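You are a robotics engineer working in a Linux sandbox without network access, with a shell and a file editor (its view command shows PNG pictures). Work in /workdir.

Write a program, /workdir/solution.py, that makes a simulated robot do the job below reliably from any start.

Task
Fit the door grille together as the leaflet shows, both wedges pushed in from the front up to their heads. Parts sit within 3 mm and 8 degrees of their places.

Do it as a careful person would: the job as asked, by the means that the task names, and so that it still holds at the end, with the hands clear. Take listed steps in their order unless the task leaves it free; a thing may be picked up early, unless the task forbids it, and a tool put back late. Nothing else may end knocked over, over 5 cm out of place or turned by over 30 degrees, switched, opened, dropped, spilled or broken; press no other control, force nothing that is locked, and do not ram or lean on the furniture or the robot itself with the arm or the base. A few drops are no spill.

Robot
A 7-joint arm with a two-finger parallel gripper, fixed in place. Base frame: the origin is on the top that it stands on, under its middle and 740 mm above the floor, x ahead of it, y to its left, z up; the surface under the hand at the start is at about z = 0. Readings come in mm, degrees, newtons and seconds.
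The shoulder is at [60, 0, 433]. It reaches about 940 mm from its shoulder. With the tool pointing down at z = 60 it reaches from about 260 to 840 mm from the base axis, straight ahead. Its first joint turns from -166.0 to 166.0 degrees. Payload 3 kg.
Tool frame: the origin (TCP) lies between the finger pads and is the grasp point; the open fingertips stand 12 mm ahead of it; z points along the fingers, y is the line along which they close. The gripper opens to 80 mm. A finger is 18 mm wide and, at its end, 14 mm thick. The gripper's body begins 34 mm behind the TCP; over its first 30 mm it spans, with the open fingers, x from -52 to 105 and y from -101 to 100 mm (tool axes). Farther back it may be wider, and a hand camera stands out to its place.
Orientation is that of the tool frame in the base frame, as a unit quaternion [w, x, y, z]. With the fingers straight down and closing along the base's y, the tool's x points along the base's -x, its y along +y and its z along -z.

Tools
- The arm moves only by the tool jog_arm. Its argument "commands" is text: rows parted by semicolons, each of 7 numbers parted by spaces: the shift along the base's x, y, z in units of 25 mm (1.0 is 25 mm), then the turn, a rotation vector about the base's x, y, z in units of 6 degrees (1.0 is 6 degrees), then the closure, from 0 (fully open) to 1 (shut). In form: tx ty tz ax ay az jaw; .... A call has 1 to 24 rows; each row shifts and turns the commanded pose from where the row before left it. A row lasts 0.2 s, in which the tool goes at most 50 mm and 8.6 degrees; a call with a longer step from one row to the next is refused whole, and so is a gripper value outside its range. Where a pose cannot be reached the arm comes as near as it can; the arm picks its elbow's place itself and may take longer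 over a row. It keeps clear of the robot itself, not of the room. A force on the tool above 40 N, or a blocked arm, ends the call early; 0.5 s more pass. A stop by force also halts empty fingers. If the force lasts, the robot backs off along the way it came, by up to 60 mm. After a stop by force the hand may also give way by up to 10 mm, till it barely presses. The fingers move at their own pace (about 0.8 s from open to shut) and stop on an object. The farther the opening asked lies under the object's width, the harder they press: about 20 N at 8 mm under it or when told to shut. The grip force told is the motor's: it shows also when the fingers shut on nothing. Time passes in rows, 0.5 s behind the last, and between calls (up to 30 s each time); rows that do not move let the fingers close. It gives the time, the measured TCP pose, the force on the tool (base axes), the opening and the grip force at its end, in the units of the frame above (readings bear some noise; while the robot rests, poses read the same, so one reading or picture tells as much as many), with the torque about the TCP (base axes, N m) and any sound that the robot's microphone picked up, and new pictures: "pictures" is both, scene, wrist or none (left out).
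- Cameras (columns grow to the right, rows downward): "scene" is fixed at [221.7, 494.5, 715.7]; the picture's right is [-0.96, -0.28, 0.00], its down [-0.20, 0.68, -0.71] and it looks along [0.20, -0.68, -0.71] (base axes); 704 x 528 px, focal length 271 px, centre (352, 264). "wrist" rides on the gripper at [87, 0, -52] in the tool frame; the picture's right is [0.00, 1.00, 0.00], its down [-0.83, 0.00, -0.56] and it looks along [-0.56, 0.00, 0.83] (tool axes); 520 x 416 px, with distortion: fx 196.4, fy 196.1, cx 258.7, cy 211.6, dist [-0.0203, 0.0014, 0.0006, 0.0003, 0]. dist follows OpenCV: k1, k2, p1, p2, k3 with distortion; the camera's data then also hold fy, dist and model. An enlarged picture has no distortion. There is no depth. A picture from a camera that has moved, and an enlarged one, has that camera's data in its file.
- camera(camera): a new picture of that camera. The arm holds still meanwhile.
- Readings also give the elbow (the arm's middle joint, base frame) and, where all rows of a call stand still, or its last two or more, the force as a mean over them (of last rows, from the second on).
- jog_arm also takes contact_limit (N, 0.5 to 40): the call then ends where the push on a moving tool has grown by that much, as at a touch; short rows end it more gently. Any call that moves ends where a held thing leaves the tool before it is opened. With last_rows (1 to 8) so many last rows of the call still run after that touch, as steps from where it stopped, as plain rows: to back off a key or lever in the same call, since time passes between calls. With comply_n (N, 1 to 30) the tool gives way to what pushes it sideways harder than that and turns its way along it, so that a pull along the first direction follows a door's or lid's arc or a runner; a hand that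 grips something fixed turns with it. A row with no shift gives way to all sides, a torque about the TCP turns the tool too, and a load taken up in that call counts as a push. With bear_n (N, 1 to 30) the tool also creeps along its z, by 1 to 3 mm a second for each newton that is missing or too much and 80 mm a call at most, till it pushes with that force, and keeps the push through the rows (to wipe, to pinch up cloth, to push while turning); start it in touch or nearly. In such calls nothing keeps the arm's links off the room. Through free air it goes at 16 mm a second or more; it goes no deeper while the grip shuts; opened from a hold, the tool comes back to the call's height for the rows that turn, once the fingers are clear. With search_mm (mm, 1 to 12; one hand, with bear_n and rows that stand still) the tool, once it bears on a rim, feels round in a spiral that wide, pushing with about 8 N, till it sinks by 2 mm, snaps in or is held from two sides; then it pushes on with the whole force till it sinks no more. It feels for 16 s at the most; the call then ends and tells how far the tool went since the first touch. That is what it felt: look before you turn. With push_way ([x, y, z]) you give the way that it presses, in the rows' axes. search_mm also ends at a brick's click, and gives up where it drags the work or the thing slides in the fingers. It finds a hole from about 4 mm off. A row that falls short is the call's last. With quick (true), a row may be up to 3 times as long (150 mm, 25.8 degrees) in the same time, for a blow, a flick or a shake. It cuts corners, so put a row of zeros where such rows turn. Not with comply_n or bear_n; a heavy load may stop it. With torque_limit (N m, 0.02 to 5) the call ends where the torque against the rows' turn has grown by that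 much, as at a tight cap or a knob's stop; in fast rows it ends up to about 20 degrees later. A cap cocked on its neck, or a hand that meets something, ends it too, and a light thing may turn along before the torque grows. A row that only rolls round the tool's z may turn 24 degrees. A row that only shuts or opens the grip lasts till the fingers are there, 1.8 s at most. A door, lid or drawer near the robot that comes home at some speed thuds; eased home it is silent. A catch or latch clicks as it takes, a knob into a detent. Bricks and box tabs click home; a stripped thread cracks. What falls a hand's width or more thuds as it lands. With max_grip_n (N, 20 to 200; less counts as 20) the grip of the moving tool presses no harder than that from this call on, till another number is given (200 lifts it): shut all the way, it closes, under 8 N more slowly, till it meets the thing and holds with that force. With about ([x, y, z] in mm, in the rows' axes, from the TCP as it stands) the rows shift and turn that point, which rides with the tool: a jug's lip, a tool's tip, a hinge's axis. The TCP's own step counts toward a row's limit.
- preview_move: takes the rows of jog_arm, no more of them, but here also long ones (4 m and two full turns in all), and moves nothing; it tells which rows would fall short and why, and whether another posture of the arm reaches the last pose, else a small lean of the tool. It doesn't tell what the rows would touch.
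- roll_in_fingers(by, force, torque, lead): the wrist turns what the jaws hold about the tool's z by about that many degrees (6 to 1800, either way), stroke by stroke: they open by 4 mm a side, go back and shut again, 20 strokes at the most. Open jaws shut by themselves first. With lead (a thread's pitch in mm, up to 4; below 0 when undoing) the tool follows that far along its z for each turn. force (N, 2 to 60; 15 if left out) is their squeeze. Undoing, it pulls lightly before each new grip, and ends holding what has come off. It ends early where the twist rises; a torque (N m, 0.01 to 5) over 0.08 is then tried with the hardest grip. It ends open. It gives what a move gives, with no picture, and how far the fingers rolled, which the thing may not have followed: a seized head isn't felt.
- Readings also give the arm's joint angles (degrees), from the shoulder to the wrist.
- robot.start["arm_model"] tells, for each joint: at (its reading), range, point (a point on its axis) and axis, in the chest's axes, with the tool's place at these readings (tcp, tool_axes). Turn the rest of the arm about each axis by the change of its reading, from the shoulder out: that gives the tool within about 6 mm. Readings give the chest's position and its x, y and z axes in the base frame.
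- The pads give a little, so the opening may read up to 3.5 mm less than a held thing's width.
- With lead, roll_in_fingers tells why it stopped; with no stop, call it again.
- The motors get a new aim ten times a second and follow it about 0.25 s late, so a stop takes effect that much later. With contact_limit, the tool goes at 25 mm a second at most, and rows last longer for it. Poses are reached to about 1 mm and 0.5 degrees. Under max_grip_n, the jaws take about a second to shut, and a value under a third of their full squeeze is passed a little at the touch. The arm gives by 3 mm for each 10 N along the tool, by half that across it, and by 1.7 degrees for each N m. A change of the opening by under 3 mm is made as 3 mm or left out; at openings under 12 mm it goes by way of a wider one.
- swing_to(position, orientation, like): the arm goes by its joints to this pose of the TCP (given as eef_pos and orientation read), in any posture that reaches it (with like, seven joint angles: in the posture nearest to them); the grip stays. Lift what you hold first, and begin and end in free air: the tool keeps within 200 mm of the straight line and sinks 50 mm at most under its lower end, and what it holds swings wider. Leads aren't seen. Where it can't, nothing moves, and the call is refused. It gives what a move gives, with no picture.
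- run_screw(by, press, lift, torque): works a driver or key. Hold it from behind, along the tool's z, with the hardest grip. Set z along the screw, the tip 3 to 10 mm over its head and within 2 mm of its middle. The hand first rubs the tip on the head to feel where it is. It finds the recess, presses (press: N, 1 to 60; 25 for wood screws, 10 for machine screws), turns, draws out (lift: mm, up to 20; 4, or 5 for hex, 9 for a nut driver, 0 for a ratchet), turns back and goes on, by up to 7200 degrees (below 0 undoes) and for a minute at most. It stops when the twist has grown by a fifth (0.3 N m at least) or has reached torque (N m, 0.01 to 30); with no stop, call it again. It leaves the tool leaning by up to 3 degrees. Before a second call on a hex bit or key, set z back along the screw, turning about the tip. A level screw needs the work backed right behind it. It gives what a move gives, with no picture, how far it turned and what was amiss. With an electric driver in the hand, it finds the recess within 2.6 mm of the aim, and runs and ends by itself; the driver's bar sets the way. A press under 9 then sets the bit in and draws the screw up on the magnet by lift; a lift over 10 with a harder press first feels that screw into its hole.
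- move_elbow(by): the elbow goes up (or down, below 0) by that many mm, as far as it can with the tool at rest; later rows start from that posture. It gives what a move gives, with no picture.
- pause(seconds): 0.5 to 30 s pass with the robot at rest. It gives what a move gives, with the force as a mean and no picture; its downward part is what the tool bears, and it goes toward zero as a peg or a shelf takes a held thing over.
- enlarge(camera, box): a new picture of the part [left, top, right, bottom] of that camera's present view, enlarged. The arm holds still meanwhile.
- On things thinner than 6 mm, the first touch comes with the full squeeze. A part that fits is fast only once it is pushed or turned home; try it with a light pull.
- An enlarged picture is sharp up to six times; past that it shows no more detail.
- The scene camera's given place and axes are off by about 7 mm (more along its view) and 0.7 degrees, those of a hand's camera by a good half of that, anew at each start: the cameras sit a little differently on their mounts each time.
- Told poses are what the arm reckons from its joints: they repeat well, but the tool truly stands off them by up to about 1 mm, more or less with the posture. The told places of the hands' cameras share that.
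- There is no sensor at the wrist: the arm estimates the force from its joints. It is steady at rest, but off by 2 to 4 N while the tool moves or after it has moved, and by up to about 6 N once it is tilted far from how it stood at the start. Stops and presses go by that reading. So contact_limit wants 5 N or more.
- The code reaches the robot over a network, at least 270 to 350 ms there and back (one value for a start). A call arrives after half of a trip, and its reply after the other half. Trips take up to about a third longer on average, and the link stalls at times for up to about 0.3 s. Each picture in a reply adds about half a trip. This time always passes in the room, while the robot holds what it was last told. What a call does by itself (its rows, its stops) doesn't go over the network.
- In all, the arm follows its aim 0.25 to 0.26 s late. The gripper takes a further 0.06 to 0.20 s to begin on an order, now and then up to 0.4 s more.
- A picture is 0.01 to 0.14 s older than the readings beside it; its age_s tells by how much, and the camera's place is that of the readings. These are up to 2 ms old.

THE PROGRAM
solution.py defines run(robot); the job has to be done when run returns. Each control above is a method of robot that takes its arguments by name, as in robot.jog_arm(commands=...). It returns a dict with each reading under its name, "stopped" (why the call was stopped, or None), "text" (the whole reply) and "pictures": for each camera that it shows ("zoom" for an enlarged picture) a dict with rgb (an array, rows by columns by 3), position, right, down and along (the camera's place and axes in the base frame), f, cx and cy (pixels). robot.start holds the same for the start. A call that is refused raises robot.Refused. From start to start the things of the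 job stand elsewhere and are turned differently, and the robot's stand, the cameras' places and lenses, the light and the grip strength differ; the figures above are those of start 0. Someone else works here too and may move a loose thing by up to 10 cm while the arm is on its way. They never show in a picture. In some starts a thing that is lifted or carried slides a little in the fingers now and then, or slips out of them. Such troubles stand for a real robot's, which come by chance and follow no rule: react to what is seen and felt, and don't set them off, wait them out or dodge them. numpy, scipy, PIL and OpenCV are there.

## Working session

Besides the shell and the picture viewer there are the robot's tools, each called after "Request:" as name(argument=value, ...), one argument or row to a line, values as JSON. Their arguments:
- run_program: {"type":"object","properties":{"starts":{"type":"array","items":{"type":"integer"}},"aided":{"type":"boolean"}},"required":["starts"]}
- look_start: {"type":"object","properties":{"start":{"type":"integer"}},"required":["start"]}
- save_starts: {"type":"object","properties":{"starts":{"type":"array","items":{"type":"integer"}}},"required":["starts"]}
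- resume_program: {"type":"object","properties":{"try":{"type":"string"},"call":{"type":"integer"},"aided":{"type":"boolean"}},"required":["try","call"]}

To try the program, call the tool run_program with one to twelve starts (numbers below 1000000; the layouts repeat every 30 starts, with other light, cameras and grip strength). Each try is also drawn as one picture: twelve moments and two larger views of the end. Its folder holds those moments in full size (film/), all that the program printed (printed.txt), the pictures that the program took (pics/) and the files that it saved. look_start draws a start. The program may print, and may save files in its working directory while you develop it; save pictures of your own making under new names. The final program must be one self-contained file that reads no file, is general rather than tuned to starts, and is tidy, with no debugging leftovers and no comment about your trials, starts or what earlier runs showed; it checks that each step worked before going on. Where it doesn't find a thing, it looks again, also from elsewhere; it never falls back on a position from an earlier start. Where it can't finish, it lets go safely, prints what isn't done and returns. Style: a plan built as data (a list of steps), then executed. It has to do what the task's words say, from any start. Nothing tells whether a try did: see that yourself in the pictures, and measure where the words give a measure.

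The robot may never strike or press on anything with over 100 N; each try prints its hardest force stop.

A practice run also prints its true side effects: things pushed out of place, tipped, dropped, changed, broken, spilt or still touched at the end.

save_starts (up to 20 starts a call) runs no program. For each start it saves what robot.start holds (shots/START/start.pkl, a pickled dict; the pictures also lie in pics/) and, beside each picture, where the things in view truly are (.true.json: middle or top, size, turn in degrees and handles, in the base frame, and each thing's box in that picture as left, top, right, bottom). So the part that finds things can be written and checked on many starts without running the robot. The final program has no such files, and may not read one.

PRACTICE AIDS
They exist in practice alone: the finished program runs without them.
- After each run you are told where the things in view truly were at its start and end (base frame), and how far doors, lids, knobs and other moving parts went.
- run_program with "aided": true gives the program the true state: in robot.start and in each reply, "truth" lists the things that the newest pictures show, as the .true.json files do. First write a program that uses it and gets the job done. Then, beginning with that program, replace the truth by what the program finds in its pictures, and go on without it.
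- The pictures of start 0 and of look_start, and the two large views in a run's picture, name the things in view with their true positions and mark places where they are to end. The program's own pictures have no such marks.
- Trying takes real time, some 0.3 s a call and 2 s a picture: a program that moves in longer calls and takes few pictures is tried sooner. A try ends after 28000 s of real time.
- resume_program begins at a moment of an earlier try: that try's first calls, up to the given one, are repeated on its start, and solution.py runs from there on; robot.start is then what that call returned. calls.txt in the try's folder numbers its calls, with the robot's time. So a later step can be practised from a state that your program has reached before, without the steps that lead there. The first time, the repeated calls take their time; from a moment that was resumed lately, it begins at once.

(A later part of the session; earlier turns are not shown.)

View /workdir/pics/t.png

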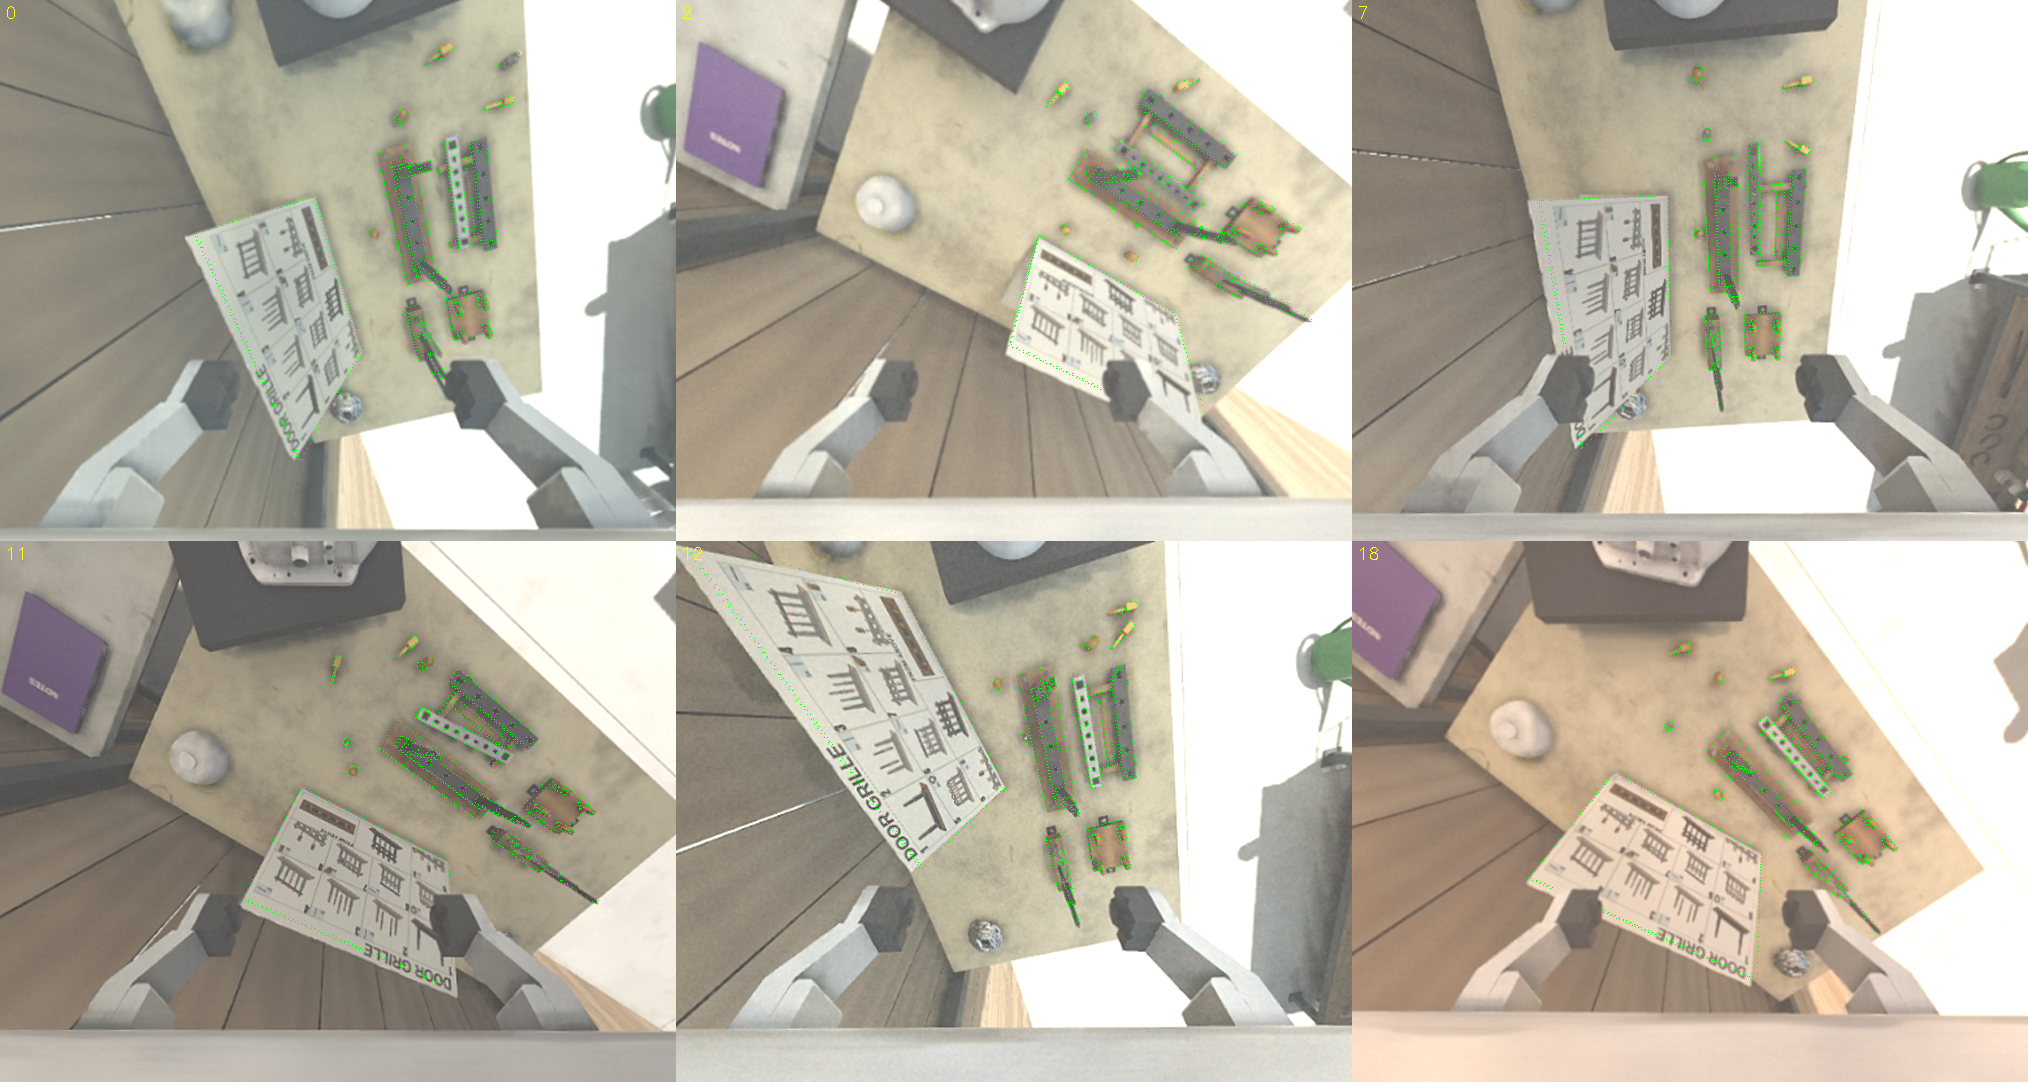

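```bash
cd /workdir && ls && cat build.sh && cat src/a_geom.py src/b_shapes.py
```

```text
__pycache__
build.sh
cal0.pkl
cal1.pkl
cal1.py
cal2.py
col.pkl
col.py
d1.py
d2.py
d3.py
dev.py
dims.py
exp1.py
exp2.py
gt.pkl
lib0.py
mont.py
ortho.py
pics
runs
shots
solution.py
src
start0
tile.py
tr.py
#!/bin/bash
cd /workdir; cat src/*.py "$@" > solution.py; python -m py_compile solution.py && wc -l solution.py
import math
from dataclasses import dataclass, field
from functools import cached_property

import cv2
import numpy as np
from scipy.spatial import ConvexHull, cKDTree
from scipy.spatial.transform import Rotation

# ---------------------------------------------------------------------------
# Rigid poses: 4 x 4 matrices, millimetres and degrees
# ---------------------------------------------------------------------------

X, Y, Z = np.eye(3)


def shift(x=0.0, y=0.0, z=0.0):
    T = np.eye(4)
    T[:3, 3] = x, y, z
    return T


def turn(axis, degrees=1.0):
    T = np.eye(4)
    T[:3, :3] = Rotation.from_rotvec(np.asarray(axis, float) * degrees, degrees=True).as_matrix()
    return T


def inv(T):
    out = np.eye(4)
    out[:3, :3] = T[:3, :3].T
    out[:3, 3] = -T[:3, :3].T @ T[:3, 3]
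    return out


def apply(T, points):
    return np.asarray(points, float) @ T[:3, :3].T + T[:3, 3]


def unit(v):
    return v / np.maximum(np.linalg.norm(v, axis=-1, keepdims=True), 1e-9)


def twist(T):
    """A pose as six numbers: its shift and its rotation vector."""
    return np.r_[T[:3, 3], Rotation.from_matrix(T[:3, :3]).as_rotvec(degrees=True)]


def untwist(six):
    return shift(*six[:3]) @ turn(six[3:])


def yaw_of(T):
    return math.degrees(math.atan2(T[1, 0], T[0, 0]))


def angle(a, b):
    return math.degrees(math.acos(np.clip(unit(a) @ unit(b), -1, 1)))


# ---------------------------------------------------------------------------
# Shapes: edges to match with pictures, convex pieces that hide and block
# ---------------------------------------------------------------------------

def rect(sx, sy, z, x=0.0, y=0.0):
    return [(x + i * sx / 2, y + j * sy / 2, z) for i, j in ((1, -1), (1, 1), (-1, 1), (-1, -1))]


def circle(d, z, x=0.0, y=0.0, n=24):
    a = np.arange(n) * 2 * np.pi / n
    return np.c_[x + d / 2 * np.cos(a), y + d / 2 * np.sin(a), np.full(n, z)]


class Shape:
    """A rigid body, put together from lofted pieces and from outlines on their faces."""

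    def __init__(self):
        self.edges = np.zeros((0, 4, 3))    # start, end and the normals of the two faces
        self.pieces = []                    # corner points and planes of each convex piece
        self.skin = np.zeros((0, 2, 3))     # point and normal
        self.paint = np.zeros(0, int)       # colour class of each skin point

    def _add_edges(self, *columns):
        edges = np.stack(np.broadcast_arrays(*columns), -2).reshape(-1, 4, 3)
        self.edges = np.concatenate([self.edges, edges])

    def loft(self, rings, paint, at=np.eye(4), edged=True):
        """Joins cross sections, each listed anticlockwise, from the bottom up."""
        rings = apply(at, np.array(rings, float))
        after = np.roll(rings, -1, 1)
        side = unit(np.cross(after[1:] - rings[:-1], rings[1:] - after[:-1]))
        caps = [sign * unit(np.cross(rings[i], after[i]).sum(0)) for i, sign in ((0, -1), (-1, 1))]
        caps = [np.broadcast_to(c, rings[:1].shape) for c in caps]
        faces = np.concatenate([caps[0], side, caps[1]])
        if edged:
            self._add_edges(rings[:-1], rings[1:], np.roll(side, 1, 1), side)
            self._add_edges(rings, after, faces[:-1], faces[1:])
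        for low, high in zip(rings[:-1], rings[1:]):
            if abs((high - low).mean(0) @ caps[1][0, 0]) > 0.2:
                corners = np.concatenate([low, high])
                self.pieces.append((corners, np.unique(ConvexHull(corners).equations.round(4), axis=0)))
        middles = rings.mean(1, keepdims=True) + 0 * rings
        lower = np.concatenate([middles[:1], rings])
        upper = np.concatenate([rings, middles[-1:]])
        self._add_skin(lower, upper, faces, paint)
        return self

    def _add_skin(self, lower, upper, normals, paint):
        quads = np.stack([lower, np.roll(lower, -1, 1), upper, np.roll(upper, -1, 1)], 2).reshape(-1, 4, 3)
        area = np.linalg.norm(np.cross(quads[:, 3] - quads[:, 0], quads[:, 2] - quads[:, 1]), axis=1) / 2
        which = np.searchsorted(np.cumsum(area), np.arange(4, area.sum(), 8))
        u, v = (0.1 + 0.8 * ((np.arange(len(which)) * k) % 1)[:, None] for k in (0.7549, 0.5698))
        q = quads[which]
        points = (q[:, 0] * (1 - u) + q[:, 1] * u) * (1 - v) + (q[:, 2] * (1 - u) + q[:, 3] * u) * v
        self.skin = np.concatenate([self.skin, np.stack([points, normals.reshape(-1, 3)[which]], 1)])
        self.paint = np.r_[self.paint, np.full(len(which), paint)]

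    def box(self, sx, sy, z0, z1, paint, x=0.0, y=0.0, **how):
        return self.loft([rect(sx, sy, z0, x, y), rect(sx, sy, z1, x, y)], paint, **how)

    def turned(self, profile, paint, **how):
        """A body of revolution from its (diameter, height) profile."""
        return self.loft([circle(d, z) for d, z in profile], paint, **how)

    def outline(self, points, normal, at=np.eye(4)):
        """The rim of a hole in a flat face."""
        points, normal = apply(at, points), at[:3, :3] @ normal
        self._add_edges(points, np.roll(points, -1, 0), normal, normal * (1 + 1e-3))
        return self

    @cached_property
    def corners(self):
        return np.concatenate([corners for corners, _ in self.pieces])

    @cached_property
    def bounds(self):
        return np.array([self.corners.min(0), self.corners.max(0)])

    @cached_property
    def cloud(self):
        """Points all over the surface, about 5 mm apart, with the outermost corners among them."""
        points = np.concatenate([self.corners[ConvexHull(self.corners).vertices], self.corners, self.skin[:, 0]])
        return points[np.unique(np.round(points / 5), axis=0, return_index=True)[1]]


# ---------------------------------------------------------------------------
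# The kit. Each shape stands on its origin; the grille's front is the frame's -y
# ---------------------------------------------------------------------------

TABLE, WOOD, DARK, GREY, COPPER, BRASS, PAPER = range(7)
POST, PITCH = 102, 50                       # from the grille's middle to a post, and from picket to picket
BAR, LEDGE, SHOULDER, POST_TOP = 33, 113.3, 161.3, 194.5    # heights on the frame
RAIL = 8                                    # thickness of a rail


def frame_shape():
    shape = Shape().box(305.6, 71, 0, 9, WOOD).box(236, 27.7, 9, BAR, DARK)
    for side in (-1, 1):
        x = side * POST
        shape.box(11.6, 25.3, 9, 25.2, COPPER, x=side * 123.8)
        shape.loft([rect(sx, sy, z, x) for sx, sy, z in (
            (17.3, 17.3, BAR), (17.3, 17.3, LEDGE), (13.8, 13.8, LEDGE), (13.8, 13.8, SHOULDER),
            (13.9, 7.9, SHOULDER), (13.9, 7.9, 187), (5, 3, POST_TOP))], DARK)
        for face in (-1, 1):
            slot = [(x + dx, face * 3.95, z) for dx, z in ((-3, 168), (3, 168), (3, 181.3), (-3, 181.3))]
            shape.outline(slot, face * Y)
    for k in (-1, 0, 1):
        shape.outline(circle(10.7, BAR, k * PITCH), Z)
    return shape


def rail_shape(width, post_hole, slots, paint):
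    shape = Shape().box(236, width, 0, RAIL, paint)
    for z, normal in ((0, -Z), (RAIL, Z)):
        for k in (-1, 1):
            shape.outline(rect(15.5, post_hole, z, k * POST), normal)
        for k in (-1, 0, 1):
            shape.outline(circle(11.5, z, k * PITCH), normal)
        for k in slots:
            shape.outline(rect(11, 7, z, k * PITCH), normal)
    return shape


def picket_shape(paint):
    peg = [(8, 0), (9.85, 1.5), (9.85, 22)]
    return Shape().turned(peg, paint).turned([(9.85, 101.6), (9.85, 166), (2.6, 174)], paint)


def ring_shape():
    upright = shift(z=25.8) @ turn(X, 90)
    shape = Shape().turned([(35.3, -4.1), (37.3, -3.1), (37.3, 3.1), (35.3, 4.1)], COPPER, at=upright)
    hollow = np.linalg.norm(shape.skin[:, 0, ::2] - (0, 25.8), axis=1) < 15
    shape.skin, shape.paint = shape.skin[~hollow], shape.paint[~hollow]
    for face in (-1, 1):
        shape.outline(circle(28.6, face * 4.1), face * Z, upright)
    return shape.box(18, 9.5, 7, 10, COPPER).loft([rect(8, 4, 0), rect(10, 6, 1.5), rect(10, 6, 7)], COPPER)


def wedge_shape():
    tongue = [rect(width, top - bottom, y, 0, -(top + bottom) / 2)
              for width, bottom, top, y in ((4.9, 0, 11.8, -5.3), (4.9, 0, 8, 20), (2, 1, 6, 25))]
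    return Shape().box(12, 19.7, 0, 19, BRASS, y=-15.15).loft(tongue, BRASS, at=turn(X, -90))


def ball_shape():
    ball = [(21.6 * math.cos(a), 31.5 + 10.8 * math.sin(a)) for a in np.radians([*range(-60, 90, 15), 87])]
    return Shape().turned([(19, 0), (19, 18), (14.5, 18), *ball], BRASS)


FRAME = frame_shape()
RACK = Shape().box(149.5, 36, 0, 30, WOOD)
TRAY = Shape().box(120, 90, 0, 14, WOOD)
REST = Shape().box(158, 15.5, 0, 6, WOOD).box(12, 105, 0, 12, WOOD, x=-85).box(12, 105, 0, 12, WOOD, x=85)
LEAFLET = Shape().loft([rect(420, 3, 0, y=-95), rect(420, 3, 265, y=39)], PAPER)
TWISTED = (picket_shape(DARK).box(11.9, 11.9, 22, 28, DARK).box(11.9, 11.9, 94, 101.6, DARK)
           .turned([(14, 28), (14, 94)], DARK, edged=False))
BEADED = picket_shape(GREY).turned([(15.9, 22), (15.9, 25.5), (11.9, 31), (11.9, 52.5), (20.9, 58.4), (20.9, 63.6),
                                    (11.9, 70.8), (11.9, 93.3), (15.9, 97.6), (15.9, 101.6)], GREY)
SLOTTED = rail_shape(24, 15.5, (-1.5, -0.5, 0.5, 1.5), GREY)
CAP = rail_shape(28, 9.3, (), DARK)
RING = ring_shape()
WEDGE = wedge_shape()
BALL = ball_shape()
BUD = Shape().turned([(19, 0), (19, 18), (15.3, 18), (10.5, 23.6), (15.7, 25.7), (19, 27), (17.8, 33), (10.2, 40.8),
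                      (4, 44)], GREY)
STAND = (Shape().box(347, 347, 72, 100, DARK, x=-21.5, y=38.5).turned([(230, 0), (230, 72)], DARK)
         .turned([(190, 100), (190, 150), (130, 240), (130, 500)], PAPER, at=shift(45)))
```

```bash
cd /workdir && cat src/c_vision.py src/d_kin.py src/e_arm.py
```

```text
# ---------------------------------------------------------------------------
# Pictures and the fitting of shapes to them
# ---------------------------------------------------------------------------

@dataclass(eq=False)
class Thing:
    """A shape at a pose. slack is how far the pose may be off, along and about its own axes."""
    name: str
    shape: Shape
    pose: np.ndarray
    slack: tuple = (0, 0, 0, 0, 0, 0)

    def at(self, pose, slack=None):
        return Thing(self.name, self.shape, pose, self.slack if slack is None else slack)


@dataclass(eq=False)
class Mount:
    """How a camera truly sits, in the axes of its told place."""
    slack: tuple
    pose: np.ndarray = field(default_factory=lambda: np.eye(4))


class View:
    """A picture, freed from distortion, with its camera. hand lists what of the robot is in view."""

    def __init__(self, picture, mount, hand=()):
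        rgb = np.ascontiguousarray(picture["rgb"])
        self.f = np.array([picture["f"], picture.get("fy", picture["f"])], float)
        self.c = np.array([picture["cx"], picture["cy"]], float) - PIXEL_ORIGIN
        if picture.get("dist") is not None:
            K = np.array([[self.f[0], 0, self.c[0]], [0, self.f[1], self.c[1]], [0, 0, 1]])
            rgb = cv2.undistort(rgb, K, np.array(picture["dist"], float))
        self.rgb, self.mount, self.hand = rgb, mount, list(hand)
        self.size = np.array(rgb.shape[1::-1])
        self.told = shift(*picture["position"])
        self.told[:3, :3] = Rotation.from_matrix(
            np.array([picture["right"], picture["down"], picture["along"]], float).T).as_matrix()
        self.sag = Mount((0, 0, 0, 0, 0, 0))
        self.tone = np.log(cv2.GaussianBlur(rgb.astype(np.float32), (0, 0), 0.8) + 25)

    @property
    def pose(self):
        return self.told @ self.mount.pose @ self.sag.pose

    def project(self, points):
        local = apply(inv(self.pose), points)
        depth = np.maximum(local[..., 2:], 1e-3)
        return local[..., :2] / depth * self.f + self.c, depth[..., 0]

    def shows(self, pixels, margin=3):
        return ((pixels >= margin) & (pixels <= self.size - 1 - margin)).all(-1)

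    def box_around(self, points):
        """The part of the picture to enlarge for these points, or None where they fill most of it."""
        pixels = self.project(points)[0].clip(0, self.size)
        share = max(((np.ptp(pixels, axis=0) + 16) / self.size).max(), 1 / 6)
        if share > 0.8:
            return None
        corner = ((pixels.min(0) + pixels.max(0) - share * self.size) / 2).clip(0, (1 - share) * self.size)
        return [round(v) for v in (*corner, *(corner + share * self.size))]

    def on_plane(self, pixels, z):
        rays = np.concatenate([(pixels - self.c) / self.f, np.ones_like(pixels[..., :1])], -1) @ self.pose[:3, :3].T
        return self.pose[:3, 3] + rays * ((z - self.pose[2, 3]) / np.minimum(rays[..., 2:], -1e-3))

    def hidden(self, points, things):
        """Which points have a piece of one of these things between them and the camera."""
        out = np.zeros(len(points), bool)
        for thing in [*things, *self.hand]:
            back = inv(thing.pose)
            eye, ends = apply(back, self.pose[:3, 3]), apply(back, points)
            rays = unit(ends - eye)
            for corners, planes in thing.shape.pieces:
                middle = corners.mean(0)
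                reach = np.linalg.norm(corners - middle, axis=1).max()
                near = np.flatnonzero(~out & (np.linalg.norm(np.cross(rays, middle - eye), axis=1) < reach))
                start = planes[:, :3] @ eye + planes[:, 3] + 0.3
                slope = (ends[near] - eye) @ planes[:, :3].T
                cut = -start / np.where(np.abs(slope) < 1e-9, 1e-9, slope)
                enter = np.where(slope < 0, cut, 0).max(1, initial=0)
                out[near] = enter < np.where(slope >= 0, cut, 1).min(1, initial=1)
        return out

    def contour(self, thing, others=(), spacing=5.0):
        """Evenly spread points on the edges of a thing that should show, with their directions.

        Both are in the thing's own frame; the third result tells which lie on its outline."""
        a, b, n1, n2 = thing.shape.edges.transpose(1, 0, 2)
        to_eye = apply(inv(thing.pose), self.pose[:3, 3]) - a
        s1, s2 = (n1 * to_eye).sum(1), (n2 * to_eye).sum(1)
        rim = (s1 > 0) != (s2 > 0)
        bend = (n1 * n2).sum(1)
        live = np.flatnonzero(rim | ((s1 > 0) & ((bend < 0.87) | (bend > 1.0005))))
        sight = unit(to_eye[live])
        length = np.linalg.norm(np.cross(b[live] - a[live], sight), axis=1)
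        length *= self.f[0] / np.linalg.norm(to_eye[live] - (b[live] - a[live]) / 2, axis=1)
        ends = np.cumsum(length)
        along = np.arange(spacing / 2, length.sum(), spacing)
        k = np.minimum(np.searchsorted(ends, along), len(live) - 1)
        part, k = 1 - (ends[k] - along) / length[k], live[k]
        points = a[k] + (b[k] - a[k]) * part[:, None]
        world = apply(thing.pose, points)
        keep = np.flatnonzero(self.shows(self.project(world)[0]))
        keep = keep[~self.hidden(world[keep], [thing, *others])]
        self.last_samples = k[keep], part[keep]
        return points[keep], unit(b[k] - a[k])[keep], rim[k][keep]

    def across(self, points, directions):
        """Pixels of points on edges, and the picture's unit vectors across those edges."""
        pixels = self.project(points)[0]
        along = unit(self.project(points + 0.1 * directions)[0] - pixels)
        return pixels, along[:, ::-1] * (1, -1)

    def nearest_edges(self, pixels, normals, reach):
        """Looks along each normal for the best edge: its offset in pixels and its strength (0 to 1)."""
        n = int(np.clip(np.ceil(np.max(reach)), 2, 40))
        steps = np.arange(-n - 2, n + 3)
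        line = pixels[:, None] + normals[:, None] * steps[:, None]
        beside = (normals[:, ::-1] * (1.5, -1.5))[:, None]
        profile = sum(cv2.remap(self.tone, (line + k * beside).astype(np.float32), None, cv2.INTER_LINEAR,
                                borderMode=cv2.BORDER_REPLICATE) for k in (-1, 0, 1)) / 3
        slope = np.linalg.norm(profile[:, 2:] - profile[:, :-2], axis=2)
        left, mid, right = slope[:, :-2], slope[:, 1:-1], slope[:, 2:]
        offset = steps[2:-2] + 0.5 * (right - left) / np.maximum(2 * mid - left - right, 1e-6)
        strength = ((mid > left) & (mid >= right)) * mid ** 2 / (mid ** 2 + EDGE_CONTRAST ** 2)
        best = np.argmax(strength * np.exp(-2 * (offset / np.reshape(reach, (-1, 1))) ** 2), 1)
        rows = np.arange(len(best))
        return offset[rows, best].clip(-n, n), strength[rows, best]


PIXEL_ORIGIN = 0.5
EDGE_CONTRAST = 0.06


def match(view, thing, others, reach_mm, spacing=5.0):
    """Pairs a thing's edges with a picture's: points, gradients, offsets (pixels) and weights."""
    points, directions, _ = view.contour(thing, others, spacing)
    if not len(points):
        return None
    points = apply(thing.pose, points)
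    pixels, normals = view.across(points, directions @ thing.pose[:3, :3].T)
    local = apply(inv(view.pose), points)
    scale = view.f[0] / local[:, 2]
    reach = np.maximum(reach_mm * scale, 1.5)
    offset, strength = view.nearest_edges(pixels, normals, reach)
    gradient = np.c_[normals, -(normals * local[:, :2]).sum(1) / local[:, 2]] * scale[:, None]
    weight = strength * np.maximum(1 - (offset / reach) ** 2, 0) ** 2
    return points, gradient @ view.pose[:3, :3].T, offset, weight


def jacobian(pose, points, gradient):
    """How the offsets change as a frame shifts along and turns about its own axes."""
    R = pose[:3, :3]
    return np.c_[gradient @ R, np.cross(points - pose[:3, 3], gradient) @ R * math.pi / 180]


def fit(things, views, others=(), mounts=(), reaches=(3, 2, 1.5, 1, 0.7, 0.5, 0.5), spacing=5.0):
    """Moves things, and the mounts given, within their slack until their edges lie on the pictures'."""
    free = [*things, *mounts]
    column = {id(item): 6 * i for i, item in enumerate(free)}
    origins = [item.pose for item in free]
    stiffness = 1 / np.maximum(np.concatenate([item.slack for item in free]), 1e-4) ** 2
    for reach in reaches:
        H = np.diag(stiffness)
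        g = -stiffness * np.concatenate([twist(inv(o) @ item.pose) for o, item in zip(origins, free)])
        for view in views:
            for thing in things:
                found = match(view, thing, [t for t in (*things, *others) if t is not thing], reach, spacing)
                if found is None:
                    continue
                points, gradient, offset, weight = found
                J = np.zeros((len(points), len(g)))
                J[:, column[id(thing)]:][:, :6] = jacobian(thing.pose, points, gradient)
                for mount in (view.mount, view.sag):
                    if id(mount) in column:
                        J[:, column[id(mount)]:][:, :6] = -jacobian(view.pose, points, gradient)
                H += J.T @ (J * weight[:, None])
                g += J.T @ (offset * weight)
        for item, step in zip(free, np.linalg.solve(H, g).reshape(-1, 6)):
            item.pose = item.pose @ untwist(step)
    return np.sqrt(np.diag(np.linalg.inv(H))).reshape(-1, 6)


# ---------------------------------------------------------------------------
# The arm's joints
# ---------------------------------------------------------------------------

DOWN = np.diag([-1.0, 1.0, -1.0, 1.0])      # fingers straight down, camera towards the base's -x


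class Chain:
    """Forward and inverse kinematics, with the elbow kept up in the plane of the arm."""

    def __init__(self, start):
        model = start["arm_model"]
        chest = shift(*start["chest position"])
        chest[:3, :3] = np.transpose(start["chest axes"])
        tool = shift(*model["tcp"])
        tool[:3, :3] = Rotation.from_matrix(np.transpose(model["tool_axes"])).as_matrix()
        self.tool = chest @ tool
        self.at = np.array(model["at"], float)
        self.points = apply(chest, model["point"])
        self.axes = unit(np.array(model["axis"], float) @ chest[:3, :3].T)
        self.cross = np.array([np.cross(np.eye(3), axis) for axis in self.axes])
        self.low, self.high = np.transpose(model["range"]) + [[8, 5, 8, 34, 8, 8, 10], [-8, -5, -8, -3, -8, -8, -10]]

    def forward(self, joints):
        """The tool's pose, and a point on each joint's axis with its direction."""
        change = np.radians(joints - self.at)[:, None, None]
        turns = np.eye(3) + np.sin(change) * self.cross + (1 - np.cos(change)) * (self.cross @ self.cross)
        T, step, points, axes = np.eye(4), np.eye(4), np.empty((7, 3)), np.empty((7, 3))
        for i, (R, point, axis) in enumerate(zip(turns, self.points, self.axes)):
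            points[i], axes[i] = T[:3, :3] @ point + T[:3, 3], T[:3, :3] @ axis
            step[:3, :3], step[:3, 3] = R, point - R @ point
            T = T @ step
        return T @ self.tool, points, axes

    def solve(self, pose, near=None):
        """Joint angles that reach a pose, or None. With near, the solution next to that posture."""
        if near is None:
            wrist = apply(pose, [0, 0, -200]) - self.points[0]
            joints = np.array([math.degrees(math.atan2(wrist[1], wrist[0])), 15, 0, 120, 0, 45, 0])
            left = inv(self.forward(joints)[0]) @ pose
            joints[6] = math.degrees(math.atan2(left[1, 0] - left[0, 1], left[0, 0] + left[1, 1]))
        else:
            joints = np.array(near, float)
            joints[0], joints[2] = joints[0] + joints[2] * math.cos(math.radians(joints[1])), 0
        free = [0, 1, 3, 4, 5, 6]
        for _ in range(25):
            tool, points, axes = self.forward(joints)
            miss = np.r_[(pose - tool)[:3, 3] / 300, Rotation.from_matrix((pose @ tool.T)[:3, :3]
                         - np.outer(pose[:3, 3], tool[:3, 3])).as_rotvec()]
            if np.abs(miss).max() < 2e-4:
                if near is None:
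                    joints[6] = (joints[6] - self.low[6] + 20) % 360 + self.low[6] - 20
                return joints if ((joints >= self.low) & (joints <= self.high)).all() else None
            J = np.c_[np.cross(axes, tool[:3, 3] - points) / 300, axes][free]
            step = np.degrees(np.linalg.solve(J @ J.T + 1e-4 * np.eye(6), J @ miss))
            joints[free] += step * min(1, 30 / np.abs(step).max())
        return None


def hand_boxes(opening):
    """The hand as boxes in the tool frame: lower and upper corners."""
    w = opening / 2
    fingers = [[(-9, w, -7), (9, w + 14.5, 12)], [(-10.5, w, -20), (10.5, w + 20, -7)],
               [(-11, w, -34), (11, w + 26, -20)]]
    mirrored = [[(low[0], -high[1], low[2]), (high[0], -low[1], high[2])] for low, high in fingers]
    body = [[(-23, -104, -100), (23, 104, -32)], [(-33, -100, -102), (33, 100, -55)],
            [(-55, -28, -100), (0, 28, -46)], [(70, -21, -90), (112, 21, -38)], [(0, -12, -108), (90, 12, -66)]]
    return np.array(fingers + mirrored + body, float)


def hand_shape(opening):
    shape = Shape()
    for low, high in hand_boxes(opening)[:7]:
        shape.box(*(high - low + 1)[:2], low[2], high[2] + 0.5, DARK, *((high + low) / 2)[:2], edged=False)
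    return shape


class Room:
    """Everything the arm has to keep off: things, the table top and the wall behind the leaflet."""

    def __init__(self, chain, things, table, wall):
        self.chain = chain
        self.cloud = np.concatenate([apply(thing.pose, thing.shape.cloud) for thing in things])
        self.tree = cKDTree(self.cloud)
        self.planes = np.array([(0, 0, 1, -table), wall])

    def box_gap(self, pose, boxes):
        local = apply(inv(pose), self.cloud)
        local = local[((local > boxes[:, 0].min(0) - 40) & (local < boxes[:, 1].max(0) + 40)).all(1)]
        middles, halves = boxes.mean(1), (boxes[:, 1] - boxes[:, 0]) / 2
        outside = np.abs(local[:, None] - middles) - halves
        to_things = np.linalg.norm(np.maximum(outside, 0), axis=2) + np.minimum(outside.max(2), 0)
        normals, offsets = self.planes[:, :3], self.planes[:, 3]
        to_planes = apply(pose, middles) @ normals.T + offsets - halves @ np.abs(normals @ pose[:3, :3]).T
        return min(to_things.min(initial=40), to_planes.min())

    def gap(self, pose, opening, load=None):
        """How far the hand at this pose, and a load given in the tool frame, stay from everything."""
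        gap = self.box_gap(pose, hand_boxes(opening))
        return gap if load is None else min(gap, self.box_gap(pose @ load.pose, load.shape.bounds[None]))

    def links_gap(self, joints):
        tool, points, _ = self.chain.forward(joints)
        wrist = apply(tool, [(0, 0, -125), (0, 0, -165), (0, 0, -215)])
        centres = np.concatenate([wrist, np.linspace(points[4], points[3], 6)[:4]])
        room = np.c_[self.tree.query(centres)[0], centres @ self.planes[:, :3].T + self.planes[:, 3]]
        return (room.min(1) - (52, 55, 58, 62, 65, 65, 65)).min()

    def line_is_free(self, poses, opening, load=None, margin=1.0):
        """Whether the tool can pass through these poses in straight lines, in one posture."""
        joints = None
        for pose in poses:
            joints = self.chain.solve(pose, joints)
            if joints is None or self.links_gap(joints) < 0:
                return False
        return all(self.gap(pose, opening, load) >= margin
                   for a, b in zip(poses, poses[1:] or poses) for pose in between(a, b, 12))

    def swing_is_free(self, first, last, opening, load=None, margin=18.0):
        """Whether the joints can go straight from one posture to the other."""
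        path = np.linspace(first, last, int((np.abs(last - first) * (4, 4, 4, 4, 2, 2, 1)).max() / 9) + 2)
        return all(self.gap(self.chain.forward(joints)[0], opening, load) >= margin and self.links_gap(joints) >= 5
                   for joints in path)


def between(a, b, spacing):
    """Poses along the straight way from a to b."""
    rotation = Rotation.from_matrix(b[:3, :3] @ a[:3, :3].T).as_rotvec(degrees=True)
    way = (b - a)[:3, 3]
    count = math.ceil(max(np.linalg.norm(way), 2 * np.linalg.norm(rotation)) / spacing) + 1
    return [shift(*(a[:3, 3] + k * way)) @ turn(rotation, k) @ shift(*-a[:3, 3]) @ a for k in np.linspace(0, 1, count)]


# ---------------------------------------------------------------------------
# Moving the arm and taking pictures
# ---------------------------------------------------------------------------

class Setback(Exception):
    """A move or a check went wrong; the step has to be looked at anew."""


class Arm:
    """The robot's calls in terms of poses. aim is the commanded pose, pose the measured one."""

    def __init__(self, robot):
        self.robot, self.chain = robot, Chain(robot.start)
        self.mount = Mount((4, 4, 4, 0.5, 0.5, 0.5))
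        self.opening = 80.0
        self.note(robot.start)
        self.aim = self.pose
        self.lens = View(robot.start["pictures"]["wrist"], self.mount)
        self.camera = inv(self.pose) @ self.lens.told

    def note(self, reply):
        """Takes over a reply's readings; tells whether the call ran to its end."""
        self.pose = shift(*reply["eef_pos"])
        self.pose[:3, :3] = Rotation.from_quat(np.roll(reply["orientation"], -1)).as_matrix()
        self.joints, self.width = np.array(reply["joint angles"], float), reply["grip_width"]
        self.force = np.array(reply["ft_force"], float)
        if reply["stopped"]:
            self.aim = self.pose
        return not reply["stopped"]

    def jog(self, steps, **options):
        rows = [" ".join(f"{v:.5f}" for v in (*step[:3] / 25, *step[3:] / 6, 1 - self.opening / 80)) for step in steps]
        return all(self.note(self.robot.jog_arm(commands=";".join(rows[i:i + 24]), pictures="none", **options))
                   for i in range(0, len(rows), 24))

    def line(self, goal, pace=25.0, rest=0, **options):
        """Goes straight to a pose, pace mm a row; tells whether it got there unhindered."""
        way = np.r_[(goal - self.aim)[:3, 3],
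                    Rotation.from_matrix(goal[:3, :3] @ self.aim[:3, :3].T).as_rotvec(degrees=True)]
        count = max(1, math.ceil(np.linalg.norm(way[:3]) / pace), math.ceil(np.linalg.norm(way[3:]) / 5))
        self.aim = goal
        return self.jog([way / count] * count + [np.zeros(6)] * rest, **options)

    def swing(self, goal, joints):
        quaternion = np.roll(Rotation.from_matrix(goal[:3, :3]).as_quat(), 1)
        reply = self.robot.swing_to(position=goal[:3, 3].tolist(), orientation=quaternion.tolist(),
                                    like=joints.tolist())
        self.aim = goal
        return self.note(reply)

    def jaws(self, opening):
        if opening != self.opening:
            self.opening = float(opening)
            self.jog([np.zeros(6)])

    def view(self, points=None):
        """A picture from the wrist, enlarged to the part that shows these points if that gains anything."""
        box = None
        if points is not None:
            self.lens.told = self.pose @ self.camera
            box = self.lens.box_around(points)
        reply = (self.robot.camera(camera="wrist") if box is None else self.robot.enlarge(camera="wrist", box=box))
        view = View(reply["pictures"]["wrist" if box is None else "zoom"], self.mount)
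        self.pose = view.told @ inv(self.camera)
        view.hand = [Thing("hand", hand_shape(self.width), self.pose)]
        return view

    def facing(self, point, distance, yaw, tilt):
        """The tool pose from which the wrist camera looks at a point."""
        pose = turn(Z, yaw) @ turn(Y, tilt) @ DOWN
        return shift(*(point - apply(pose @ self.camera, Z * distance))) @ pose
```

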